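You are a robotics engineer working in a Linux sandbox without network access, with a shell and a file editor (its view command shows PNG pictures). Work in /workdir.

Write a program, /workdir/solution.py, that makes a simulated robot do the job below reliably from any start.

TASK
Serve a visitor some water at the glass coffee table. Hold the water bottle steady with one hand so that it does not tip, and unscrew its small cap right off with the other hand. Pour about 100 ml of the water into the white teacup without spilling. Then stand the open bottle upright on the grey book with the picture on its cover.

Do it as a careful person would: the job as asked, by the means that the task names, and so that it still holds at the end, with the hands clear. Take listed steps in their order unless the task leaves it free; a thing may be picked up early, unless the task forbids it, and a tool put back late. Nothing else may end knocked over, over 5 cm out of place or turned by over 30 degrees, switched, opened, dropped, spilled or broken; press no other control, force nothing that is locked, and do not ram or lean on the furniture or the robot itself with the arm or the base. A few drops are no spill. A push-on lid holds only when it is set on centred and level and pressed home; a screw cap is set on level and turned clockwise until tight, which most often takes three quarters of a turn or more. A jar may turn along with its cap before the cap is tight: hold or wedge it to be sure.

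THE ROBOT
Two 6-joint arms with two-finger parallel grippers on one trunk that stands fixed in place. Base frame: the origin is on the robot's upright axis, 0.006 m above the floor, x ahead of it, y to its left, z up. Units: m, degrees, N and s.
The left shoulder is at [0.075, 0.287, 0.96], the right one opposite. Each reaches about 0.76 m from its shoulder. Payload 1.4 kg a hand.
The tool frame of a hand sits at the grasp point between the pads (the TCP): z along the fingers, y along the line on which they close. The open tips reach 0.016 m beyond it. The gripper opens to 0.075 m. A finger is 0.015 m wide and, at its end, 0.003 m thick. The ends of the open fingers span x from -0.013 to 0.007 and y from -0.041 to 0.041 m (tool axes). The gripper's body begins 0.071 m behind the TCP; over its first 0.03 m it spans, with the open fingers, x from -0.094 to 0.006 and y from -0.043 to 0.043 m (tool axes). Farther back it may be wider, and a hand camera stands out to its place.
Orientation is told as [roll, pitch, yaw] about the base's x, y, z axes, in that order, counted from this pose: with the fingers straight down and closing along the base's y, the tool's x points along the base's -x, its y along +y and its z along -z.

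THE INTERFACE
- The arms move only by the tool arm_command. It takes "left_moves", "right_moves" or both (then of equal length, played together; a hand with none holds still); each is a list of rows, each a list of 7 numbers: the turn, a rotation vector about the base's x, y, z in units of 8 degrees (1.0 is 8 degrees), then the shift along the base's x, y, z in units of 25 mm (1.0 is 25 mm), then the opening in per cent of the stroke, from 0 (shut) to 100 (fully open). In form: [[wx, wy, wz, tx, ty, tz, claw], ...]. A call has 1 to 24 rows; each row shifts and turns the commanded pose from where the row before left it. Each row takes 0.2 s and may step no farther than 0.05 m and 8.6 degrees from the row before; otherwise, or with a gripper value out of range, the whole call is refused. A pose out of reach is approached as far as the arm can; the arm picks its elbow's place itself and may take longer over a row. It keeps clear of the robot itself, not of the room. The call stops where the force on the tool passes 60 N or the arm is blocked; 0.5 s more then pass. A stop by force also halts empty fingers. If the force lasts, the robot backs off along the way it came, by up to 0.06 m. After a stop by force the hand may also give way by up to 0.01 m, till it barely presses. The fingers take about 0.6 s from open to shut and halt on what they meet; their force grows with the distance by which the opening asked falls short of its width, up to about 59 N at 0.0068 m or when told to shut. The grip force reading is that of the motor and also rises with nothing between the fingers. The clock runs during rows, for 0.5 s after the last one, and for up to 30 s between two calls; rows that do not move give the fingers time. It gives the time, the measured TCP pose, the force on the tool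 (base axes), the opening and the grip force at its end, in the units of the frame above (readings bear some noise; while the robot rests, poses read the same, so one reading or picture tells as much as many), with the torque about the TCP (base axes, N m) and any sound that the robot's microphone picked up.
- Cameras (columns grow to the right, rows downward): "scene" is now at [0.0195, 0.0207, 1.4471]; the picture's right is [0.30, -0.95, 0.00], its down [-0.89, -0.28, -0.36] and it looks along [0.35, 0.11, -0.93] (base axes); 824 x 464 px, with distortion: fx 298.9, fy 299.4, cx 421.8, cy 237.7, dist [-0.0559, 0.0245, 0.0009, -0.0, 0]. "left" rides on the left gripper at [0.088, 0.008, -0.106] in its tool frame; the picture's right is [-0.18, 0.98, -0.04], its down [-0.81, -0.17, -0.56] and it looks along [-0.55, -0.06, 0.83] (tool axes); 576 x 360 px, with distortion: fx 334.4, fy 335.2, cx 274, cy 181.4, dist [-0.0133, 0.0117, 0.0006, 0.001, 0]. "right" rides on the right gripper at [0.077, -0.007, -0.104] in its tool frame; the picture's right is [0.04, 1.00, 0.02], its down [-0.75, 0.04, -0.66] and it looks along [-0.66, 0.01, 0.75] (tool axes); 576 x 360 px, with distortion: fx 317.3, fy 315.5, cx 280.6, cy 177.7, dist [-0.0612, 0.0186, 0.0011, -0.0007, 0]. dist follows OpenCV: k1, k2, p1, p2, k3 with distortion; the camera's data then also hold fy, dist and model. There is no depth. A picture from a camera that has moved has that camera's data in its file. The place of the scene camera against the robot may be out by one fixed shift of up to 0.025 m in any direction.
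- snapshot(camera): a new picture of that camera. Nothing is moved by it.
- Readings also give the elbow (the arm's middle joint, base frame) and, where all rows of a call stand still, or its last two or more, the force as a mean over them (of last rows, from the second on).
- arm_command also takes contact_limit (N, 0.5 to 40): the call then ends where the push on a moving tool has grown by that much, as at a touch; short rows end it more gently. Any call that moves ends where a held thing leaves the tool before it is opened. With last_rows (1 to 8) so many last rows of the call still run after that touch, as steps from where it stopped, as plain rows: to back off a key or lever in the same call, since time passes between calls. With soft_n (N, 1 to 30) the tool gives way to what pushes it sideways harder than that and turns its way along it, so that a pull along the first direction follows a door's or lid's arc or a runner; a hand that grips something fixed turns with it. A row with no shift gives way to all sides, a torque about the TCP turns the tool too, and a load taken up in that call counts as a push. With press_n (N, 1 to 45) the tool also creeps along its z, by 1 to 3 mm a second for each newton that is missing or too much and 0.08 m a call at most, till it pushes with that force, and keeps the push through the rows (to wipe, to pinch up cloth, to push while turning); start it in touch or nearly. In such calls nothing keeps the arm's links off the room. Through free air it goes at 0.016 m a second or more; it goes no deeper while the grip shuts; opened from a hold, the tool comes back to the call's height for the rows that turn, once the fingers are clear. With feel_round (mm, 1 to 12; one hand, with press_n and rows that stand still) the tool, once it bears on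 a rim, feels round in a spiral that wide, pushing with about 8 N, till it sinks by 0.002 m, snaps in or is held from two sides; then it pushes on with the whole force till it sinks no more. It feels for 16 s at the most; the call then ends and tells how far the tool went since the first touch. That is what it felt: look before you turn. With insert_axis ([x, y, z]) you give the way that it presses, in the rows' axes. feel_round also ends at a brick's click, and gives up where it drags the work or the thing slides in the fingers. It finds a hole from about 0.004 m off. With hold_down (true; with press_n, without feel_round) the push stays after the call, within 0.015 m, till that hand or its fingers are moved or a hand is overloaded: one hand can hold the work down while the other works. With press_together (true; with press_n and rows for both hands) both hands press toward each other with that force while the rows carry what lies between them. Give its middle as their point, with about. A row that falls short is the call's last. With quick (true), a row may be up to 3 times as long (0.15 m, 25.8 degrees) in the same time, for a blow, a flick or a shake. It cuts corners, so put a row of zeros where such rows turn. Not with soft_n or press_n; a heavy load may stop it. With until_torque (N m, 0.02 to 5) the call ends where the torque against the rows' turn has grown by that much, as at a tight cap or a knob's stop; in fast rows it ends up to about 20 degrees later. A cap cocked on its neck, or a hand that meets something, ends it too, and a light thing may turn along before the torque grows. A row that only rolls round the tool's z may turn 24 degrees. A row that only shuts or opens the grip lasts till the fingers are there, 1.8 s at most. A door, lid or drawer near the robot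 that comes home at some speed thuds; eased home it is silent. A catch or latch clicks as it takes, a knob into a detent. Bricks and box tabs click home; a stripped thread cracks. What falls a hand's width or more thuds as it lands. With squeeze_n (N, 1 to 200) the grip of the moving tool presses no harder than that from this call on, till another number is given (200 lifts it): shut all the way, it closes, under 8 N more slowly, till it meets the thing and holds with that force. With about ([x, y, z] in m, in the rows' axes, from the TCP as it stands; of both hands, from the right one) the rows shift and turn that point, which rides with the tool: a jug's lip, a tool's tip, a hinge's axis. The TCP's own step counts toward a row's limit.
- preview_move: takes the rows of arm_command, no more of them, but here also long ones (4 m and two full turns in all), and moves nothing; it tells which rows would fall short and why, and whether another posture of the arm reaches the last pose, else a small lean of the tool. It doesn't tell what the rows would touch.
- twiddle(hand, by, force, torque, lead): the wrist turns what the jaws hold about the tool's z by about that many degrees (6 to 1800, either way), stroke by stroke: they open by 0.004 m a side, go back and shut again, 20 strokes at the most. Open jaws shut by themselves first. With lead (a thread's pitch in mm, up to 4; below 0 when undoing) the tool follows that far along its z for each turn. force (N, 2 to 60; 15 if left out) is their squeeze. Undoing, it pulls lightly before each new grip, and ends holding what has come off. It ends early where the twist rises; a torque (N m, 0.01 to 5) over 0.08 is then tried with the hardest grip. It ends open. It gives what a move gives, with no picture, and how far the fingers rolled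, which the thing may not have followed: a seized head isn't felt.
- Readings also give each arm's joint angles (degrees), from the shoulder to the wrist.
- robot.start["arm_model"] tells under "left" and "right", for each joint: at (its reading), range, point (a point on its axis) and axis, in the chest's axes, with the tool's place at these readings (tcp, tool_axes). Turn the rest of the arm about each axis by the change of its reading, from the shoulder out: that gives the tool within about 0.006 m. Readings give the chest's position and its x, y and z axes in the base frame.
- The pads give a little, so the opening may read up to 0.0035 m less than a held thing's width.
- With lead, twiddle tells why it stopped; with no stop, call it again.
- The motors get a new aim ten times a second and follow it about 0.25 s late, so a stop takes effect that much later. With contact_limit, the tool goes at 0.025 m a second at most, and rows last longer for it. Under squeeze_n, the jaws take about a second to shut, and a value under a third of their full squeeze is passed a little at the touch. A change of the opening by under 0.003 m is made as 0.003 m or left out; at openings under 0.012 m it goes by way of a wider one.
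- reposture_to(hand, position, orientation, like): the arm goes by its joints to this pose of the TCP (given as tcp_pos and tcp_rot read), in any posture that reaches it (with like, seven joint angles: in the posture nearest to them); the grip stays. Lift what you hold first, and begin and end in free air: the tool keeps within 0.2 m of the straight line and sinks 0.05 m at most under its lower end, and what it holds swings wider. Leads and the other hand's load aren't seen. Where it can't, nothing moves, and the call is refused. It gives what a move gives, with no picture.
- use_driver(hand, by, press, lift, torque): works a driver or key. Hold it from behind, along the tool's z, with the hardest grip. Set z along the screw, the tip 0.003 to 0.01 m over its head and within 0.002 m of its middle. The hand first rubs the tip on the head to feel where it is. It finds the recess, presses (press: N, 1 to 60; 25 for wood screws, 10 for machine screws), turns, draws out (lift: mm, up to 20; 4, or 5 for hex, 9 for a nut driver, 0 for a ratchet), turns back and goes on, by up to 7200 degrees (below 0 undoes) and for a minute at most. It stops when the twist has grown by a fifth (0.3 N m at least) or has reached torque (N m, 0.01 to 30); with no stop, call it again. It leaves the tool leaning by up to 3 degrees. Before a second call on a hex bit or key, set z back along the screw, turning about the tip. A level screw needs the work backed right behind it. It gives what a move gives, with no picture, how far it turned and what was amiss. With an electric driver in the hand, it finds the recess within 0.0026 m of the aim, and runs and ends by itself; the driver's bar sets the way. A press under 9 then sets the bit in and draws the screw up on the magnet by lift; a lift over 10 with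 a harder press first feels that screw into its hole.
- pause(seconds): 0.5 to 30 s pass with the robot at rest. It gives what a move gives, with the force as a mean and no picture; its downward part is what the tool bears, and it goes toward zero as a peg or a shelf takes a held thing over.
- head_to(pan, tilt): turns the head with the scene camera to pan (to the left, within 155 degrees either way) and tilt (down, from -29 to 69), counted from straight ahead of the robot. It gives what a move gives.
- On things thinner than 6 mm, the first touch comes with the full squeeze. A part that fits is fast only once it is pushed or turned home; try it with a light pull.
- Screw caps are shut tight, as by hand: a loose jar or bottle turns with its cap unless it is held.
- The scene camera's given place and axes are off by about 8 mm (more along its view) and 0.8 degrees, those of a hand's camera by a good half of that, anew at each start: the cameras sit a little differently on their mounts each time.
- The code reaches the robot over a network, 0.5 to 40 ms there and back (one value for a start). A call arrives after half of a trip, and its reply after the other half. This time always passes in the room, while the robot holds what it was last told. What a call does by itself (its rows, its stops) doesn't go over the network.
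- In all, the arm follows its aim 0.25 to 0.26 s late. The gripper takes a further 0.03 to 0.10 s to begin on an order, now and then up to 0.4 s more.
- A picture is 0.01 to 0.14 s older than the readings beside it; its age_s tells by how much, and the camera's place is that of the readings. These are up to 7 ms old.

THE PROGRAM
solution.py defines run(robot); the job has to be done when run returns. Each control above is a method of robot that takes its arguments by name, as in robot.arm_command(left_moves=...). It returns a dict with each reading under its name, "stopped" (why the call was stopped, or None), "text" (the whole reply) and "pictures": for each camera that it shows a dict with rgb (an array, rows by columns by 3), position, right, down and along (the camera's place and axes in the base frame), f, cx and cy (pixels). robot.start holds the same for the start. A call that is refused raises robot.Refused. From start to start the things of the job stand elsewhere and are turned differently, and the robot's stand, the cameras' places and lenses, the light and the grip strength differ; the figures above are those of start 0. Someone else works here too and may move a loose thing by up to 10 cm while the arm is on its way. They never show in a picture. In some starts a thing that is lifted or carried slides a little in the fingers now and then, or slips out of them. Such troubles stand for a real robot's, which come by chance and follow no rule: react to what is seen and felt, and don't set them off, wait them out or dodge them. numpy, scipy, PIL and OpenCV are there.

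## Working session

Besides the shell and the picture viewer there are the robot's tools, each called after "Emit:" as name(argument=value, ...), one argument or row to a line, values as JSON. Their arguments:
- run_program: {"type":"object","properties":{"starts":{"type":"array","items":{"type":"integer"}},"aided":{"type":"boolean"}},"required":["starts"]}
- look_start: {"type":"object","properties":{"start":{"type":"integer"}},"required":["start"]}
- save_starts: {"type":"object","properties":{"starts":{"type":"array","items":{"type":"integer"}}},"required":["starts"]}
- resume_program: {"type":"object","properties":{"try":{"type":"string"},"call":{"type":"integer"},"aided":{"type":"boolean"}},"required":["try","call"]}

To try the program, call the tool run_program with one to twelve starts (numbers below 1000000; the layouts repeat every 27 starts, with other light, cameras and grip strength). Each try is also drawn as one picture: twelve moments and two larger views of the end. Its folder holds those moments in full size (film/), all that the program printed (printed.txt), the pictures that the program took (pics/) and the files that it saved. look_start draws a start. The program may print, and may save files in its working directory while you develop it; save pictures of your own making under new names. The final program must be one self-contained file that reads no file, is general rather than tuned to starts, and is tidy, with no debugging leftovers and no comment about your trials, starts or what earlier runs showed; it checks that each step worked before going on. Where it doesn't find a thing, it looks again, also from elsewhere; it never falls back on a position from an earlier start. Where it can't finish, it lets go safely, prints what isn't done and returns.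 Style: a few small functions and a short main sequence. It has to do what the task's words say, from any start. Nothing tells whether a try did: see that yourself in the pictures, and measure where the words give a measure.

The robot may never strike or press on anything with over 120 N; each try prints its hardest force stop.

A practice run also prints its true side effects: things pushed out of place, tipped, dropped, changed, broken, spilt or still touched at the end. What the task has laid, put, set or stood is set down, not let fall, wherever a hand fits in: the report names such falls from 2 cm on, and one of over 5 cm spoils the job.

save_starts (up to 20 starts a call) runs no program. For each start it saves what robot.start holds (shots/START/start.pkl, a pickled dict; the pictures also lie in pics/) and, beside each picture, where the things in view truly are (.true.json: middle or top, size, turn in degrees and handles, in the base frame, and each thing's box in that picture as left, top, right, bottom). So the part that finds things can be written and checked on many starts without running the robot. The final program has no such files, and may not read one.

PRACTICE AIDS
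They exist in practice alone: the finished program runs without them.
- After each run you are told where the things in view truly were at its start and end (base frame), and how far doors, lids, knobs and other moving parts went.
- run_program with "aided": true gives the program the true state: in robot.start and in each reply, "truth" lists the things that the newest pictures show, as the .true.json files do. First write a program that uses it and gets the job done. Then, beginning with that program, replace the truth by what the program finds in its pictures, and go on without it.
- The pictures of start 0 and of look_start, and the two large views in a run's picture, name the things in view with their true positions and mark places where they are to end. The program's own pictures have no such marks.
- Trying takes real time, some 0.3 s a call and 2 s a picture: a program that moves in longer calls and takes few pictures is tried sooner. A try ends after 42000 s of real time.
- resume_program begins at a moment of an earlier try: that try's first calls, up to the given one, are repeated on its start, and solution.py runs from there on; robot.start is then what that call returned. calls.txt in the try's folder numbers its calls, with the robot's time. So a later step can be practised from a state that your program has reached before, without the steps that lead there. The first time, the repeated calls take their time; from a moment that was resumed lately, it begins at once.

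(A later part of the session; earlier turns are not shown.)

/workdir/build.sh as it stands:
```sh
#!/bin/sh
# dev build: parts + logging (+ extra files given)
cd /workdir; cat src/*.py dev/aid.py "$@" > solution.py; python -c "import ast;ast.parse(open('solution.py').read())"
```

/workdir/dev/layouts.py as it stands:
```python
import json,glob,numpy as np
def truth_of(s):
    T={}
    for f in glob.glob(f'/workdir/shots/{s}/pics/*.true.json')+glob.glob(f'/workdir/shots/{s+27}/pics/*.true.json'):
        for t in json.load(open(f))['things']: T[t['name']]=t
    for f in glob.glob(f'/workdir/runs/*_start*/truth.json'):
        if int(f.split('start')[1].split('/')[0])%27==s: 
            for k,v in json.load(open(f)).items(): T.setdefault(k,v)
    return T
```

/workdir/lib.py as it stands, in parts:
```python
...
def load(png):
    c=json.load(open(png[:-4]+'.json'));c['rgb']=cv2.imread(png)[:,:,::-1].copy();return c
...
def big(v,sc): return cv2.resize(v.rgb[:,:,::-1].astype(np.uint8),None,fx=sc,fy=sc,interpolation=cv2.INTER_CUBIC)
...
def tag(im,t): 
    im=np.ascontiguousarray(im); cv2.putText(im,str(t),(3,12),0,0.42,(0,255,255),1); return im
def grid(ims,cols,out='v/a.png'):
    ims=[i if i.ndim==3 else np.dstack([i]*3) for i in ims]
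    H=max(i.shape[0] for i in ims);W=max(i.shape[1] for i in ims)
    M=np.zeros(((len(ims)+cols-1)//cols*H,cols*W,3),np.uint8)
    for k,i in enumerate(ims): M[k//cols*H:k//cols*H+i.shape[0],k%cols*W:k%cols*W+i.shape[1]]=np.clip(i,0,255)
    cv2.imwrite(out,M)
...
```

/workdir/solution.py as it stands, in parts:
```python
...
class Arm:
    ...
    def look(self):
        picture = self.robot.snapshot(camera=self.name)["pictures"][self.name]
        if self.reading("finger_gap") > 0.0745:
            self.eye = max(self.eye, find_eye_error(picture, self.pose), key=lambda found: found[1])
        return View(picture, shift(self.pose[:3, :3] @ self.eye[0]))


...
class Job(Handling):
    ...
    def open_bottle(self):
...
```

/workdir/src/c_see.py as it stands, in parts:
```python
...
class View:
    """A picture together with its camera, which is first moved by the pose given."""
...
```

View /workdir/v/a.png

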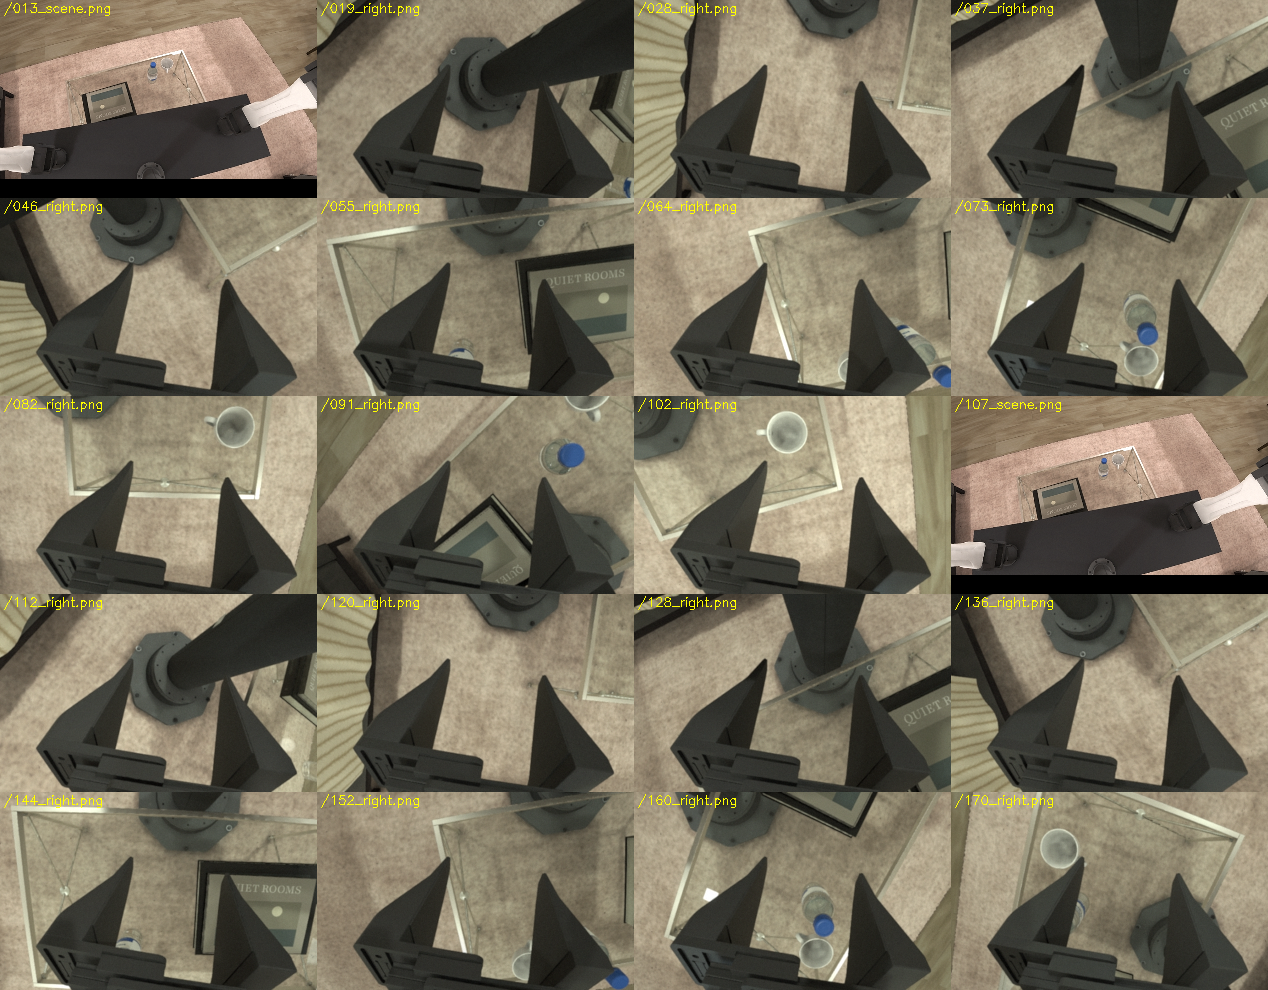

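View /workdir/runs/040_start114/film.png

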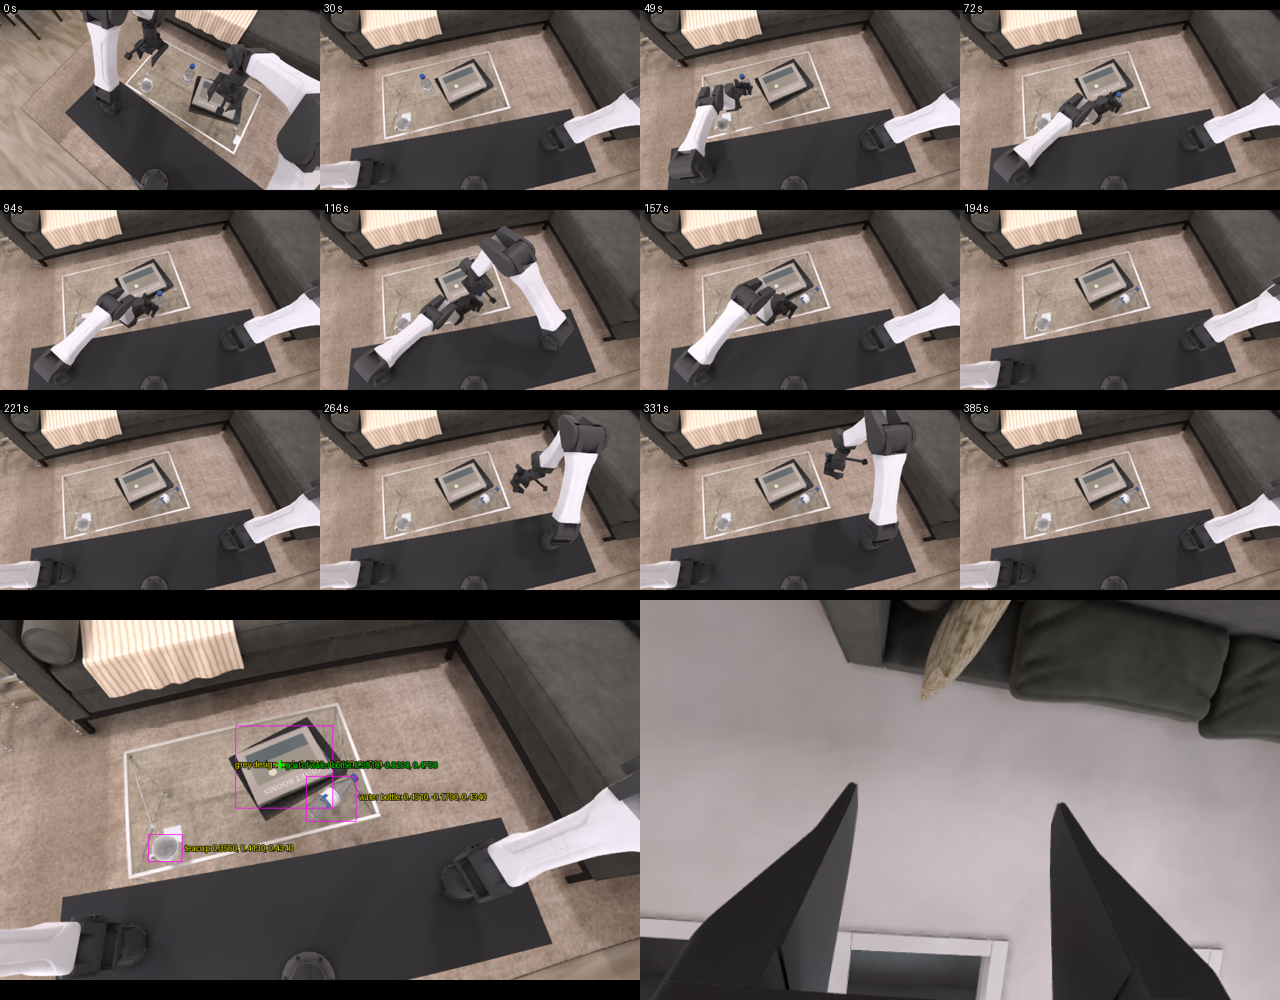

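```bash
cd /workdir && cat > t33.py <<'P'
exec(open('lib.py').read())
d=sys.argv[1]; n0=int(sys.argv[2]); n1=int(sys.argv[3]); sc=float(sys.argv[4]) if len(sys.argv)>4 else 0.42
pics=sorted(glob.glob(d+'/pics/*.png'))[3:]
calls=[l.split() for l in open(d+'/calls.txt') if 'snapshot' in l]
print(len(pics),len(calls))
ims=[]
for k,(p,c) in list(enumerate(zip(pics,calls)))[n0:n1]:
    v=View(load(p))
    im=big(v,sc if 'scene' not in p else sc*0.7); ims.append(tag(im,f"{k} {os.path.basename(p)[4]} c{c[0]} {c[1]}s"))
grid(ims,int(1460/576/sc))
P
python t33.py runs/040_start114 3 51
```

```text
53 53
```

View /workdir/v/a.png

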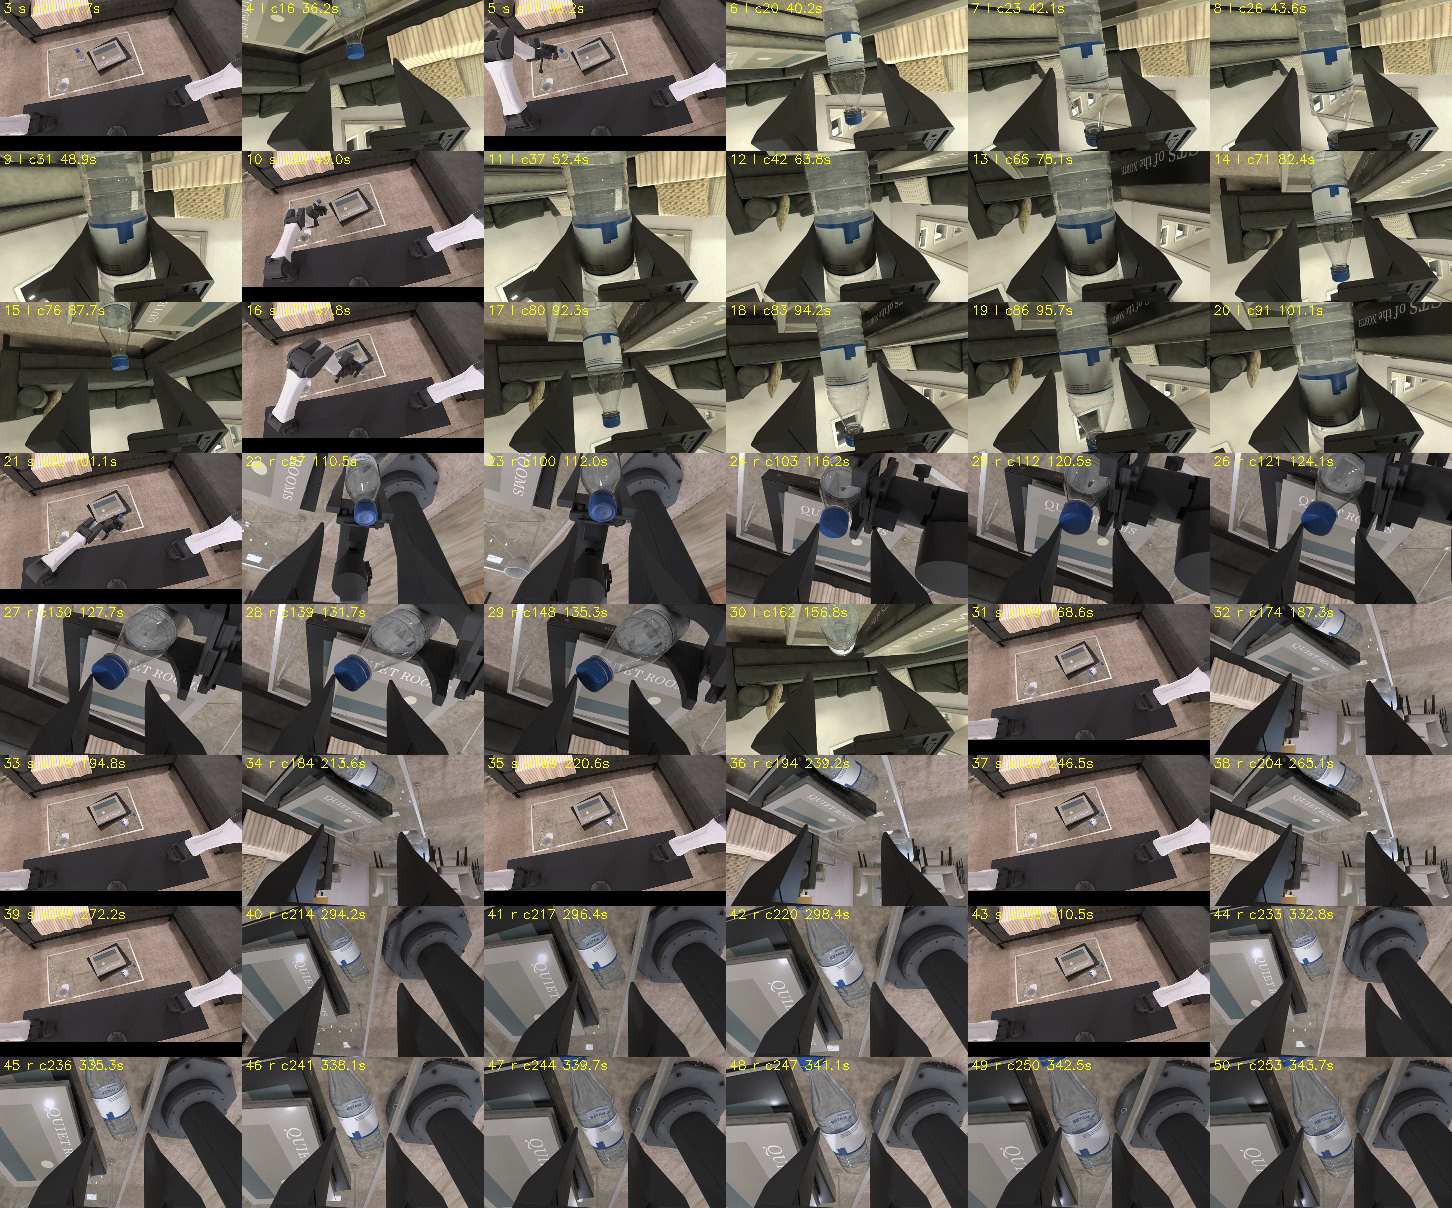

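```bash
cd /workdir && python t33.py runs/040_start117 3 45 && cp v/a.png v/b.png && python t33.py runs/040_start131 3 33; cat runs/040_start117/printed.txt
```

```text
124 124
45 45
Trouble while opening the bottle: the left arm was stopped: stopped in row 4 (right hand): the held thing left the tool; the commanded pose is now the measured one
The cup holds about 102 ml. All done.
```

View /workdir/v/b.png

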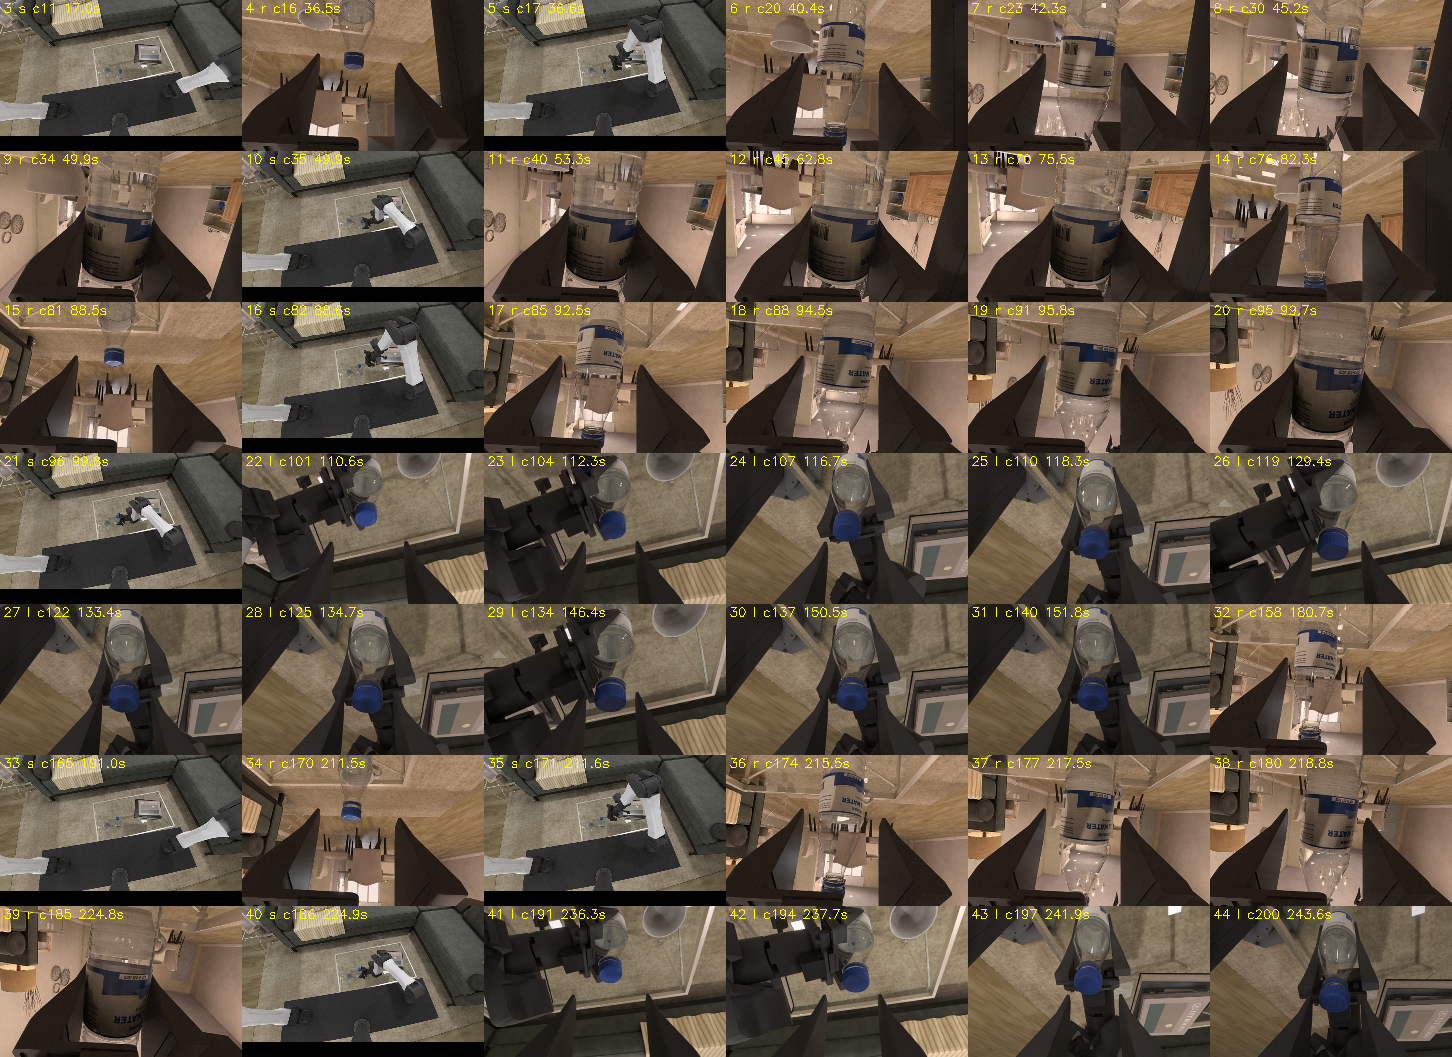

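View /workdir/v/a.png

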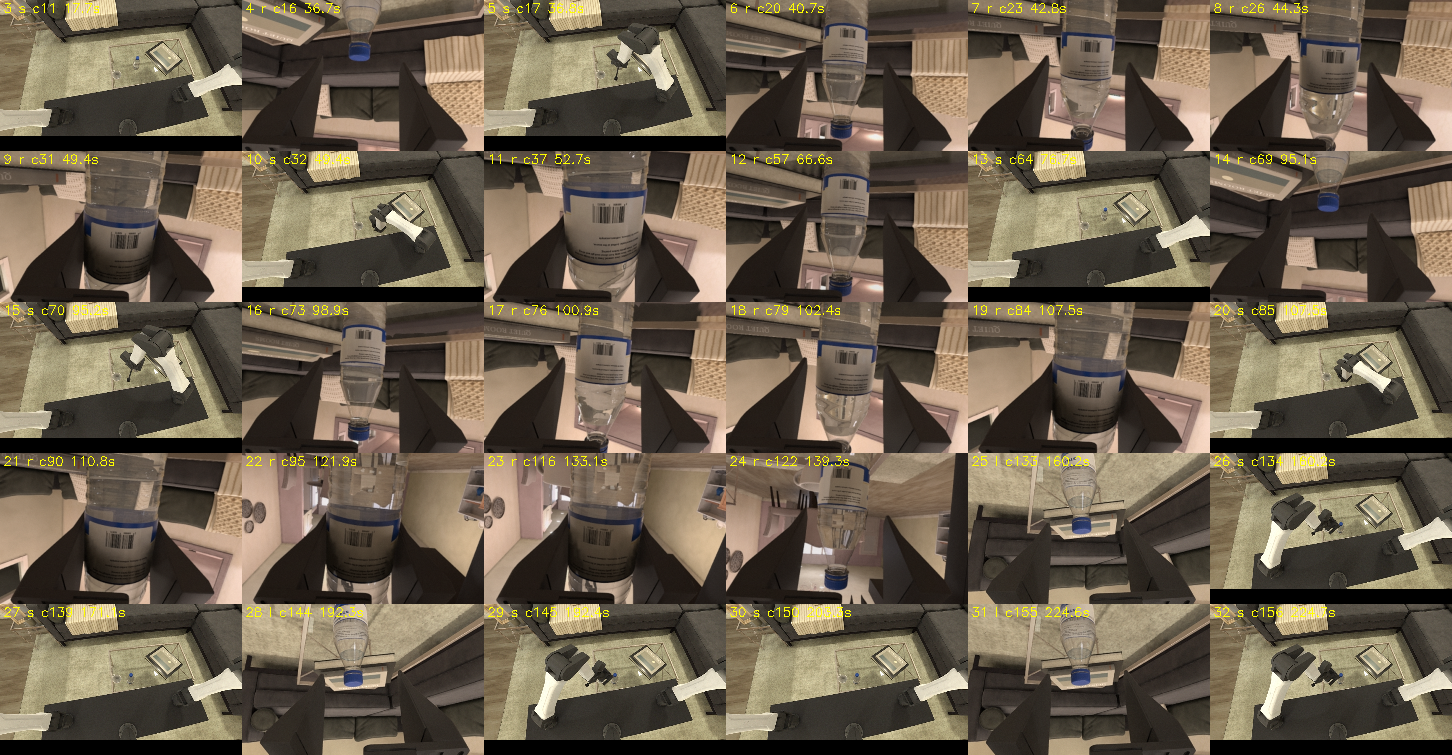

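```bash
cd /workdir; ls dev; nproc; sed -n 86,160p runs/040_start117/calls.txt | tr '\n' ';'
```

```text
aid.py
cam.py
e1.py
e10.py
e2.py
e3.py
e4.py
e5.py
e6.py
e7.py
e8.py
e9.py
kin.py
layouts.pkl
layouts.py
mot.py
moved.py
near.py
necks.pkl
settles.py
short.py
show.py
slip.py
sub.py
twist.py
x_cap.py
x_dent.py
x_dump.py
x_far.py
x_low.py
x_pre.py
x_sq.py
2
86 92.7 s preview_move;87 94.5 s arm_command;88 94.5 s snapshot;89 94.7 s preview_move;90 95.8 s arm_command;91 95.8 s snapshot;92 96.0 s preview_move;93 97.5 s arm_command;94 99.7 s arm_command;95 99.7 s snapshot;96 99.8 s snapshot;97 101.9 s preview_move;98 107.2 s arm_command;99 107.3 s preview_move;100 110.6 s arm_command;101 110.6 s snapshot;102 110.7 s preview_move;103 112.2 s arm_command;104 112.3 s snapshot;105 112.4 s preview_move;106 116.6 s arm_command;107 116.7 s snapshot;108 116.8 s preview_move;109 118.3 s arm_command;110 118.3 s snapshot;111 120.7 s arm_command;112 120.8 s preview_move;113 125.1 s arm_command;114 125.1 s preview_move;115 126.5 s arm_command;116 126.5 s preview_move;117 127.8 s arm_command;118 129.3 s arm_command;119 129.4 s snapshot;120 129.5 s preview_move;121 133.4 s arm_command;122 133.4 s snapshot;123 133.6 s preview_move;124 134.7 s arm_command;125 134.7 s snapshot;126 137.8 s arm_command;127 137.8 s preview_move;128 142.1 s arm_command;129 142.2 s preview_move;130 143.5 s arm_command;131 143.5 s preview_move;132 144.8 s arm_command;133 146.4 s arm_command;134 146.4 s snapshot;135 146.5 s preview_move;136 150.5 s arm_command;137 150.5 s snapshot;138 150.6 s preview_move;139 151.8 s arm_command;140 151.8 s snapshot;141 154.6 s arm_command;142 154.6 s preview_move;143 159.0 s arm_command;144 159.0 s preview_move;145 161.4 s arm_command;146 163.0 s arm_command;147 163.0 s preview_move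;148 164.7 s arm_command;149 165.5 s preview_move;150 170.9 s arm_command;151 170.9 s preview_move;152 174.2 s arm_command;153 176.2 s arm_command;154 176.2 s preview_move;155 178.3 s arm_command;156 178.3 s preview_move;157 180.7 s arm_command;158 180.7 s snapshot;159 180.9 s preview_move;160 183.6 s arm_command;
```

```bash
cd /workdir && cat dev/x_sq.py dev/x_dent.py; grep -l -i broken -r runs/*/*.txt | head; ls -d runs/* | tr '\n' ' '; cat > t34.py <<'P'
import pickle,glob
for d in sorted(glob.glob('runs/0[23]*/log.pkl')):
    if int(d[5:8])<26: continue
    L=pickle.load(open(d,'rb')); out=[]; holder=None
    for i,e in enumerate(L):
        r=e['reply']
        if e['call']=='arm_command' and 'fingers' in e['stack']:
            if 'take' in e['stack']:
                holder=e['arm']; out.append(f"T{e['kw']['squeeze_n']}:{r[holder+'_finger_gap']*1000:.1f}/{r[holder+'_grasp_force']:.0f}")
            elif holder and 'pinch_cap' in e['stack']:
                out.append(f"p{r[holder+'_finger_gap']*1000:.1f}/{r[holder+'_grasp_force']:.0f}")
            elif holder and 'let_go' in e['stack']:
                r=[x['reply'] for x in L[:i] if x['call']=='arm_command'][-1]
                out.append(f"L{r[holder+'_finger_gap']*1000:.1f}/{r[holder+'_grasp_force']:.0f}"); holder=None
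    if out: print(d[5:-8],*out)
P
python t34.py
```

```text
BOTTLE_SQUEEZE=10
def _run(robot):
    job=Job(robot); job.survey(); job.grasp()
    holder, arm = job.holder, job.holder.other
    yaws = job.plan_uncapping(holder, True, [yaw_of(holder.goal)] * 2)[0][3] + STROKE
    cap = job.bottle + [0, 0, CAP_MIDDLE]
    job.travel(arm, standing(*cap, yaws[0]) @ shift([-0.02, 0, 0.055]) @ PINCH)
    cap = find_top(arm.look(), cap); arm.claw = 70
    arm.line(up(0.025) @ standing(*cap, yaws[0]) @ PINCH)
    def T(): 
        T={t['name']:t for t in arm.reply['truth']}; return round(T['water bottle']['yaw']),round(T['lid']['yaw'])
    for k in range(2):
        cap = job.centre_on_cap(arm, cap, yaws[0]); poses = standing(*cap, yaws) @ PINCH
        arm.fingers(0,30); o=[]
        for i in range(0,20,2):
            arm.follow(poses[i:i+3]); o.append(f"{T()} {arm.reading('torque')[2]} {holder.reading('finger_gap')*1e3:.1f};")
        print(*o); arm.fingers(70); arm.follow(poses[::-1], 0.17)
    o=[]
    for s in (11,12,13,14,15,16,17,18,19,20,21,22):
        gap=holder.fingers(0,s); o.append(f"{s}:{gap*1e3:.1f}/{holder.reading('grasp_force'):.0f}")
    print(*o)
def _run(robot):
    def f(claw,sq,n=4):
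        r=robot.arm_command(right_moves=[[0,0,0,0,0,0,claw]]*n,squeeze_n=sq); o=f"[{claw},{sq}] {r['right_finger_gap']*1e3:.1f}/{r['right_grasp_force']:.0f}"+("!" if r['stopped'] else "")
        o+="".join(l for l in r['text'].split('\n') if 'sound' in l)
        if claw<100:
            r=robot.pause(seconds=1); o+=f" {r['right_finger_gap']*1e3:.1f}/{r['right_grasp_force']:.0f}"
            print(o,end='; ')
    def go(d):
        r=robot.arm_command(right_moves=[[0,0,0,0.17*d/25,0.985*d/25,0,100]]+[[0,0,0,0,0,0,100]]*2); print('\n',r['right_tcp_pos'],end=' ')
    f(73,25); robot.snapshot(camera='right'); f(73,25); f(100,25); f(73,25); f(100,25); f(0,12); robot.snapshot(camera='right'); f(100,25)
    for d in (5,5,5,-25,-5,-5):
        go(d); f(73,25); robot.snapshot(camera='right'); f(100,25); f(0,12); f(100,25)
runs/003_start2 runs/004_start16 runs/005_start16 runs/006_start24 runs/007_start24 runs/008_start16 runs/009_start16 runs/010_start16 runs/011_start16 runs/012_start24 runs/013_start0 runs/013_start1 runs/013_start10 runs/013_start17 runs/013_start2 runs/013_start3 runs/013_start4 runs/013_start5 runs/013_start6 runs/013_start7 runs/013_start8 runs/013_start9 runs/014_start12 runs/014_start13 runs/014_start14 runs/014_start15 runs/014_start16 runs/014_start21 runs/014_start22 runs/014_start23 runs/014_start24 runs/014_start25 runs/015_start24 runs/016_start12 runs/016_start19 runs/017_start12 runs/017_start16 runs/017_start3 runs/017_start5 runs/018_start12 runs/018_start16 runs/018_start3 runs/018_start5 runs/019_start12 runs/019_start3 runs/019_start30 runs/020_start12 runs/020_start16 runs/020_start3 runs/020_start5 runs/021_start0 runs/021_start1 runs/021_start12 runs/021_start16 runs/021_start3 runs/021_start4 runs/021_start7 runs/021_start9 runs/022_start16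 runs/022_start3 runs/022_start30 runs/023_start3 runs/023_start30 runs/024_start1 runs/024_start12 runs/024_start16 runs/024_start3 runs/024_start4 runs/024_start9 runs/025_start0 runs/025_start17 runs/025_start2 runs/025_start21 runs/025_start5 runs/025_start9 runs/026_start0 runs/026_start17 runs/026_start2 runs/026_start23 runs/026_start24 runs/026_start6 runs/027_start6 runs/028_start13 runs/028_start15 runs/028_start17 runs/028_start23 runs/028_start24 runs/028_start6 runs/029_start11 runs/029_start13 runs/029_start18 runs/029_start20 runs/029_start24 runs/029_start26 runs/030_start11 runs/031_start11 runs/032_start11 runs/033_start11 runs/034_start20 runs/035_start24 runs/036_start13 runs/037_start18 runs/038_start55 runs/038_start57 runs/038_start58 runs/038_start61 runs/038_start62 runs/038_start64 runs/038_start66 runs/038_start68 runs/038_start70 runs/038_start73 runs/038_start76 runs/038_start79 runs/039_start62 runs/040_start108 runs/040_start110 runs/040_start113 runs/040_start114 runs/040_start116 runs/040_start117 runs/040_start119 runs/040_start123 runs/040_start125 runs/040_start129 runs/040_start130 runs/040_start131 026_start0 T25:56.5/18 p56.5/18 p56.5/18 p56.5/18 L56.3/18 T25:56.5/14 L56.5/13
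026_start17 T25:57.4/22 L57.4/21 T25:57.7/22 p57.7/21 L57.4/21 T25:58.4/22 p58.1/22 p57.4/21 p57.4/20 p57.4/21 L57.7/21
026_start2 T25:58.2/21 p58.2/21 p58.1/21 p58.2/21 L58.1/21 T25:56.8/19 L56.8/19
026_start23 T25:61.6/21 L61.6/21 T25:61.9/21 p61.9/21 p61.9/21 p61.9/22 L61.2/22 T25:60.0/22 L60.4/22 T25:60.4/22 L59.7/22
026_start24 T25:60.5/22 p60.5/23 p60.5/22 p60.5/22 L60.5/22
028_start13 T25:61.9/23 L61.9/23 T25:61.5/24 p61.5/24 p61.5/24 p61.5/24 L59.8/25
028_start15 T25:56.0/17 p56.0/17 p56.0/16 p55.8/16 L56.0/13 T25:56.5/17 L56.5/17
028_start17 T25:57.7/22 L57.4/20 T25:57.7/22 p57.4/21 p57.4/21 p57.4/21 L57.0/21
028_start23 T25:61.9/22 L61.2/22 T25:61.9/22 p61.9/21 p61.9/21 p61.9/21 L61.9/21 T25:59.7/22 L59.7/22
028_start24 T25:59.2/22 p59.2/22 p59.2/22 p59.2/23 L59.2/22
028_start6 T25:56.1/15 p56.1/15 p55.9/14 p55.9/15 L55.9/14
029_start11 T25:56.3/15 L56.3/15 T25:55.9/10 p55.9/10 p55.9/10 p55.9/10 L55.7/9 T25:54.8/18 L54.8/18 T25:55.2/0 L54.8/2 T25:55.9/0 L55.9/0 T25:55.0/1 L55.0/1
029_start13 T25:61.9/24 L59.8/21 T25:60.9/26 p60.9/24 p60.9/24 p60.9/24 L59.8/26 T25:60.2/25 L59.8/24
029_start18 T25:56.8/19 L57.0/18 T25:57.8/21 L57.7/21 T25:57.8/22 p57.8/21 p57.8/21 p57.8/21 L56.8/19 T25:57.1/21 L57.0/20
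029_start20 T25:61.2/22 L61.2/22 T25:61.4/22 p61.4/22 p61.4/22 p61.4/22 L61.4/22 T25:59.5/22 L59.5/23
029_start24 T25:59.5/23 p59.5/23 p59.5/22 p59.2/22 L59.2/21 T25:60.9/23 L60.9/23
029_start26 T25:58.1/22 p58.1/21 p57.4/24 p57.2/22 L57.2/19 T25:58.1/24 L57.0/19 T25:58.3/23 L57.4/24
038_start55 T14:58.7/12 T25:56.8/22 L56.8/22 T14:60.5/10 T25:57.9/20 p57.9/21 p57.2/21 p57.2/20 L57.2/21 T14:59.2/11 T25:57.2/22 L56.8/20 T14:59.0/9 T25:56.3/22 L56.3/21
038_start57 T14:58.7/11 T25:57.2/18 p57.2/18 p57.1/18 p57.1/18 L57.1/17 T14:58.4/9 T25:56.6/16 L56.6/17
038_start58 T14:57.3/10 T25:56.4/14 p56.6/14 p56.4/13 p56.4/13 L56.6/14
038_start61 T14:61.4/12 T25:59.8/23 p59.8/23 p59.8/22 p59.8/23 L58.2/19 T14:60.5/10 T25:58.9/22 L58.9/22
038_start62 T14:59.2/11 T25:57.0/23 L57.0/24 T14:60.9/10 T25:59.2/22 p59.2/22 p59.2/22 p59.2/22 L58.1/24 T14:62.3/9 T25:60.5/22 L57.7/24 T14:60.9/11 T25:59.2/22 L57.0/24
038_start64 T14:57.8/10 T25:56.8/14 L56.8/15 T14:56.8/9 p56.8/10 p56.8/9 p56.8/9 L56.8/8 T14:56.8/9 L56.8/8
038_start66 T14:56.6/11 L56.6/10 T14:57.0/10 p57.0/11 p56.6/11 p56.6/10 L56.6/10 T14:58.6/9 T25:57.3/15 L57.3/15
038_start68 T14:59.9/10 T25:58.2/21 p58.1/21 p58.1/20 p57.8/21 L57.0/20
038_start70 T14:62.1/10 T25:61.4/22 L61.3/21 T14:61.0/12 T25:60.3/22 p60.3/22 p60.3/22 p60.3/22 L60.2/22 T14:62.1/11 T25:61.3/22 L61.3/21
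038_start73 T14:57.3/10 T25:55.9/15 L55.9/15 T14:57.7/11 T25:56.6/17 p56.6/16 p56.2/14 p56.2/15 L56.2/14 T14:56.2/9 L56.2/9
038_start76 T14:56.9/9 p56.9/9 p56.9/9 p56.9/9 L56.9/8
038_start79 T14:58.2/10 T25:56.7/17 L56.7/17 T14:56.7/8 p56.1/11 p56.1/11 p56.1/11 L55.8/11 T14:58.5/8 T25:56.7/16 L56.4/15
```

```bash
cd /workdir && cp solution.py dev/final_040.py && cat > dev/x_117.py <<'P'
def _run(robot):
    job = Job(robot)
    try:
        job.open_bottle()
    except Trouble as t:
        print(t)
    arm = job.holder
    arm.look(); arm.other.look()
    print(*[f"{i+1}:{e['stack'][2][:5]} {e['reply']['right_finger_gap']*1e3:.1f}/{e['reply']['right_grasp_force']:.0f} {e['reply']['left_finger_gap']*1e3:.1f}/{e['reply']['left_grasp_force']:.0f};" for i,e in enumerate(_LOG) if e['call']=='arm_command' and ('fingers' in e['stack'] or 'unscrew' in e['stack'])])
P
./build.sh dev/x_117.py
```

```text
(no output)
```

Emit:
run_program(
  starts=[117],
  aided=true,
)

```text
start 117: the program ran to its end; ended at 192 s after 174 calls; force stops 0; side effects: water bottle is still touched; picture: runs/041_start117/film.png
truly, at the start (base frame, m): water bottle middle [0.331, -0.068, 0.513], turned -72.0 degrees; teacup middle [0.403, 0.06, 0.438], turned 172.0 degrees; grey design book middle [0.547, -0.454, 0.457], turned -102.0 degrees; lid middle [0.331, -0.068, 0.617], turned -72.0 degrees; grey design book cover middle [0.549, -0.454, 0.467], turned to -0.0 degrees (shut 0.0, open 175.0)
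truly, at the end (base frame, m): water bottle middle [0.415, -0.057, 0.514], turned -70.0 degrees; teacup middle [0.403, 0.06, 0.438], turned 172.0 degrees; grey design book middle [0.547, -0.454, 0.457], turned -102.0 degrees; lid middle [0.324, 0.145, 0.413], turned -141.0 degrees; glass coffee table middle [0.533, -0.245, 0.205], turned -87.0 degrees; black photo book cover middle [0.554, -0.441, 0.444], turned to -0.0 degrees (shut 0.0, open 175.0); black photo book middle [0.556, -0.442, 0.426], turned 74.0 degrees; grey design book cover middle [0.549, -0.454, 0.467], turned to -0.0 degrees (shut 0.0, open 175.0)
truly, parts that move: grey design book cover turns from 0 (shut) to 175 (open) degrees: -0 at the start, -0 to -0 on the way, -0 at the end; black photo book cover turns from 0 (shut) to 175 (open) degrees: -0 at the start, -0 to -0 on the way, -0 at the end
29:take 55.9/10 74.9/0; 63:let_g 74.9/0 74.9/0; 86:take 57.4/10 74.9/0; 87:take 55.9/16 74.9/0; 91:trave 55.9/17 74.9/0; 93:trave 55.9/16 74.9/0; 96:line 55.9/16 52.8/0; 99:unscr 55.9/16 52.8/0; 102:line 55.9/17 52.8/0; 104:pinch 55.9/17 30.8/30; 106:unscr 55.9/17 30.8/29; 108:line 55.9/17 30.8/28; 110:line 55.9/17 30.8/29; 111:unscr 55.9/17 52.8/0; 114:unscr 55.9/17 52.8/0; 117:line 55.9/16 52.8/0; 119:pinch 55.9/17 31.2/16; 121:unscr 55.9/17 31.2/16; 123:line 55.9/17 31.2/16; 125:line 55.9/17 31.2/16; 126:unscr 55.9/17 52.8/0; 129:unscr 55.9/16 52.8/0; 132:line 55.9/16 52.8/0; 134:pinch 55.9/17 30.8/16; 136:unscr 55.9/17 30.8/16; 138:line 55.9/17 30.8/16; 140:line 55.9/17 30.8/16; 142:line 55.9/17 30.8/16; 165:shed_ 55.9/17 52.4/0;
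```

```bash
cd /workdir && cat > solution.py <<'P'
def run(robot):
    def show(r):
        print({k: r[k] for k in r if any(w in k for w in ("gap", "grasp", "tcp", "contact", "torque"))}, r.get("stopped"), [l for l in r["text"].split("\n") if "sound" in l])
        print([(t["name"], t["centre"], {k: v for k, v in t.items() if k in ("yaw", "tilt", "size")}) for t in r.get("truth", []) if t["name"] in ("lid", "water bottle")])
    show(robot.start)
    robot.snapshot(camera="right"); robot.snapshot(camera="left")
    show(robot.pause(seconds=0.5))
P
```

```text
(no output)
```

Emit:
resume_program(
  try="040_start117",
  call=145,
  aided=true,
)

```text
start 117: the program ran to its end; ended at 163 s after 3 calls; force stops 0; side effects: water bottle broken; water bottle is still touched; water bottle/cap is still touched; picture: runs/042_start117/film.png
truly, at the start (base frame, m): water bottle middle [0.331, -0.068, 0.513], turned -72.0 degrees; teacup middle [0.403, 0.06, 0.438], turned 172.0 degrees; grey design book middle [0.547, -0.454, 0.457], turned -102.0 degrees; lid middle [0.331, -0.068, 0.617], turned -72.0 degrees; grey design book cover middle [0.549, -0.454, 0.467], turned to -0.0 degrees (shut 0.0, open 175.0)
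truly, at the end (base frame, m): water bottle middle [0.408, -0.054, 0.513], turned -53.0 degrees; teacup middle [0.403, 0.06, 0.438], turned 172.0 degrees; grey design book middle [0.547, -0.454, 0.457], turned -102.0 degrees; lid middle [0.407, -0.056, 0.622], turned -116.0 degrees; glass coffee table middle [0.533, -0.245, 0.205], turned -87.0 degrees; black photo book cover middle [0.554, -0.441, 0.444], turned to -0.0 degrees (shut 0.0, open 175.0); black photo book middle [0.556, -0.442, 0.426], turned 74.0 degrees; grey design book cover middle [0.549, -0.454, 0.467], turned to -0.0 degrees (shut 0.0, open 175.0)
truly, parts that move: grey design book cover turns from 0 (shut) to 175 (open) degrees: -0 at the start, -0 to -0 on the way, -0 at the end; black photo book cover turns from 0 (shut) to 175 (open) degrees: -0 at the start, -0 to -0 on the way, -0 at the end
{'left_tcp_pos': [0.4014, -0.068, 0.6358], 'left_tcp_rot': [0.7, -13.6, -12.1], 'left_contact_force': [-0.5, 0.9, 0.1], 'left_torque': [-0.08, 0.02, -0.01], 'left_finger_gap': 0.0308, 'left_grasp_force': 16.7, 'right_tcp_pos': [0.3998, -0.0516, 0.4934], 'right_tcp_rot': [-1.2, -69.6, 84.4], 'right_contact_force': [1.6, 0.1, 1.3], 'right_torque': [0.0, 0.12, 0.07], 'right_finger_gap': 0.0551, 'right_grasp_force': 3.7} stopped in row 4 (right hand): the held thing left the tool; the commanded pose is now the measured one []
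[('water bottle', [0.408, -0.054, 0.513], {'size': [0.064, 0.064, 0.213], 'yaw': -53.0, 'tilt': 0}), ('lid', [0.407, -0.056, 0.622], {'size': [0.032, 0.032, 0.013], 'yaw': -116.0, 'tilt': 5})]
{'left_tcp_pos': [0.4015, -0.068, 0.6359], 'left_tcp_rot': [0.7, -13.6, -12.1], 'left_contact_force': [0.3, 0.1, 0.7], 'left_torque': [-0.01, 0.03, -0.02], 'left_finger_gap': 0.0308, 'left_grasp_force': 16.6, 'right_tcp_pos': [0.3998, -0.0516, 0.4934], 'right_tcp_rot': [-1.1, -69.6, 84.4], 'right_contact_force': [-0.8, 0.2, 0.5], 'right_torque': [0.0, 0.1, 0.04], 'right_finger_gap': 0.0551, 'right_grasp_force': 3.0} None []
[('water bottle', [0.408, -0.054, 0.513], {'size': [0.064, 0.064, 0.213], 'yaw': -53.0, 'tilt': 0}), ('lid', [0.407, -0.056, 0.622], {'size': [0.032, 0.032, 0.013], 'yaw': -116.0, 'tilt': 5})]
```

Emit:
resume_program(
  try="040_start117",
  call=141,
  aided=true,
)

```text
start 117: the program ran to its end; ended at 156 s after 3 calls; force stops 0; side effects: water bottle is still touched; water bottle/cap is still touched; picture: runs/043_start117/film.png
truly, at the start (base frame, m): water bottle middle [0.331, -0.068, 0.513], turned -72.0 degrees; teacup middle [0.403, 0.06, 0.438], turned 172.0 degrees; grey design book middle [0.547, -0.454, 0.457], turned -102.0 degrees; lid middle [0.331, -0.068, 0.617], turned -72.0 degrees; grey design book cover middle [0.549, -0.454, 0.467], turned to -0.0 degrees (shut 0.0, open 175.0)
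truly, at the end (base frame, m): water bottle middle [0.408, -0.055, 0.514], turned -53.0 degrees; teacup middle [0.403, 0.06, 0.438], turned 172.0 degrees; grey design book middle [0.547, -0.454, 0.457], turned -102.0 degrees; lid middle [0.409, -0.059, 0.62], turned 144.0 degrees; glass coffee table middle [0.533, -0.245, 0.205], turned -87.0 degrees; black photo book cover middle [0.554, -0.441, 0.444], turned to -0.0 degrees (shut 0.0, open 175.0); black photo book middle [0.556, -0.442, 0.426], turned 74.0 degrees; grey design book cover middle [0.549, -0.454, 0.467], turned to -0.0 degrees (shut 0.0, open 175.0)
truly, parts that move: grey design book cover turns from 0 (shut) to 175 (open) degrees: -0 at the start, -0 to -0 on the way, -0 at the end; black photo book cover turns from 0 (shut) to 175 (open) degrees: -0 at the start, -0 to -0 on the way, -0 at the end
{'left_tcp_pos': [0.4018, -0.067, 0.6327], 'left_tcp_rot': [-0.3, -15.1, -111.6], 'left_contact_force': [2.6, -2.6, 1.8], 'left_torque': [-0.02, 0.03, 0.03], 'left_finger_gap': 0.0308, 'left_grasp_force': 16.7, 'right_tcp_pos': [0.3996, -0.051, 0.4935], 'right_tcp_rot': [-1.8, -69.7, 85.3], 'right_contact_force': [0.0, -0.2, 0.7], 'right_torque': [0.04, 0.01, 0.01], 'right_finger_gap': 0.0562, 'right_grasp_force': 8.6} None []
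[('water bottle', [0.408, -0.055, 0.514], {'size': [0.064, 0.064, 0.213], 'yaw': -53.0, 'tilt': 2}), ('lid', [0.409, -0.059, 0.62], {'size': [0.032, 0.032, 0.013], 'yaw': 144.0, 'tilt': 2})]
{'left_tcp_pos': [0.4018, -0.067, 0.6327], 'left_tcp_rot': [-0.3, -15.1, -111.6], 'left_contact_force': [3.4, -2.5, 1.2], 'left_torque': [-0.03, -0.01, -0.02], 'left_finger_gap': 0.0308, 'left_grasp_force': 16.7, 'right_tcp_pos': [0.3996, -0.051, 0.4935], 'right_tcp_rot': [-1.8, -69.7, 85.3], 'right_contact_force': [0.4, -0.3, 1.0], 'right_torque': [0.03, 0.04, 0.06], 'right_finger_gap': 0.0562, 'right_grasp_force': 9.2} None []
[('water bottle', [0.408, -0.055, 0.514], {'size': [0.064, 0.064, 0.213], 'yaw': -53.0, 'tilt': 2}), ('lid', [0.409, -0.059, 0.62], {'size': [0.032, 0.032, 0.013], 'yaw': 144.0, 'tilt': 2})]
```

```bash
cd /workdir && cat > dev/x_raw.py <<'P'
def show(r, tag=""):
    T = {t["name"]: t for t in r.get("truth", [])}
    b, l = T.get("water bottle", {}), T.get("lid", {})
    print(tag, f"{r['right_finger_gap']*1e3:.1f}/{r['right_grasp_force']:.0f} F{r['left_contact_force']} z{r['left_tcp_pos'][2]*1e3:.0f},{r['right_tcp_pos'][2]*1e3:.0f} b{b.get('tilt')} l{l.get('yaw')},{l.get('tilt')}", r.get("stopped") or "", *[l for l in r["text"].split("\n") if "sound" in l])
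P
cat dev/x_raw.py - > solution.py <<'P'
def run(robot):
    for k in range(10):
        show(robot.arm_command(left_moves=[[0,0,5/8,0,0,0,0]]*2), k)
    for k in range(4):
        show(robot.arm_command(left_moves=[[0,0,0,0,0,4/25,0]]*1), "up")
P
```

```text
(no output)
```

Emit:
resume_program(
  try="040_start117",
  call=141,
  aided=true,
)

```text
start 117: the program ran to its end; ended at 168 s after 14 calls; force stops 0; side effects: water bottle is still touched; water bottle/cap is still touched; picture: runs/044_start117/film.png
truly, at the start (base frame, m): water bottle middle [0.331, -0.068, 0.513], turned -72.0 degrees; teacup middle [0.403, 0.06, 0.438], turned 172.0 degrees; grey design book middle [0.547, -0.454, 0.457], turned -102.0 degrees; lid middle [0.331, -0.068, 0.617], turned -72.0 degrees; grey design book cover middle [0.549, -0.454, 0.467], turned to -0.0 degrees (shut 0.0, open 175.0)
truly, at the end (base frame, m): water bottle middle [0.407, -0.053, 0.513], turned -53.0 degrees; teacup middle [0.403, 0.06, 0.438], turned 172.0 degrees; grey design book middle [0.547, -0.454, 0.457], turned -102.0 degrees; lid middle [0.406, -0.053, 0.622], turned -116.0 degrees; glass coffee table middle [0.533, -0.245, 0.205], turned -87.0 degrees; black photo book cover middle [0.554, -0.441, 0.444], turned to -0.0 degrees (shut 0.0, open 175.0); black photo book middle [0.556, -0.442, 0.426], turned 74.0 degrees; grey design book cover middle [0.549, -0.454, 0.467], turned to -0.0 degrees (shut 0.0, open 175.0)
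truly, parts that move: grey design book cover turns from 0 (shut) to 175 (open) degrees: -0 at the start, -0 to -0 on the way, -0 at the end; black photo book cover turns from 0 (shut) to 175 (open) degrees: -0 at the start, -0 to -0 on the way, -0 at the end
0 56.2/9 F[3.8, -4.1, 2.2] z633,494 b2 l153.0,2 
1 56.2/10 F[5.3, -5.0, 1.0] z633,494 b2 l163.0,2 
2 56.2/9 F[-0.2, 1.0, 3.0] z633,494 b2 l173.0,2 
3 56.2/9 F[6.8, -6.6, 0.3] z634,494 b2 l-177.0,2 
4 56.2/8 F[-2.2, 3.3, 3.8] z634,494 b2 l-167.0,2 
5 56.2/9 F[2.5, -2.1, 3.9] z634,494 b2 l-157.0,2 
6 56.2/10 F[4.9, -5.5, 0.6] z634,494 b2 l-147.0,2 
7 56.2/9 F[-7.7, 7.9, 5.0] z634,494 b2 l-137.0,2 
8 56.2/8 F[-4.5, 4.9, 3.8] z634,493 b2 l-127.0,2 
9 56.2/9 F[4.7, -5.7, -0.1] z634,493 b2 l-117.0,3 
up 56.2/8 F[4.9, -3.9, -0.5] z634,493 b1 l-116.0,3 
up 56.2/9 F[7.8, -8.4, -4.4] z635,493 b1 l-116.0,3 
up 56.2/8 F[3.0, -4.7, -3.2] z635,493 b0 l-116.0,3 
up 56.2/9 F[6.8, -9.0, -6.5] z637,493 b0 l-116.0,3
```

```bash
cd /workdir && cat dev/x_raw.py - > solution.py <<'P'
def run(robot):
    show(robot.arm_command(left_moves=[[0,0,5.4/8,0,0,0,0]]*19), "stroke")
    for k in range(3):
        show(robot.arm_command(left_moves=[[0,0,0,0,0,4/25,0]]*4), "up")
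    robot.snapshot(camera="left"); robot.snapshot(camera="right")
    for claw,sq in [(73,25),(60,10),(60,12),(60,14),(60,16),(60,18),(60,20),(60,22),(60,24),(60,27),(60,30)]:
        r=robot.arm_command(right_moves=[[0,0,0,0,0,0,claw]]*4,squeeze_n=sq); show(r,(claw,sq))
        if r['right_finger_gap']<0.047: break
P
```

```text
(no output)
```

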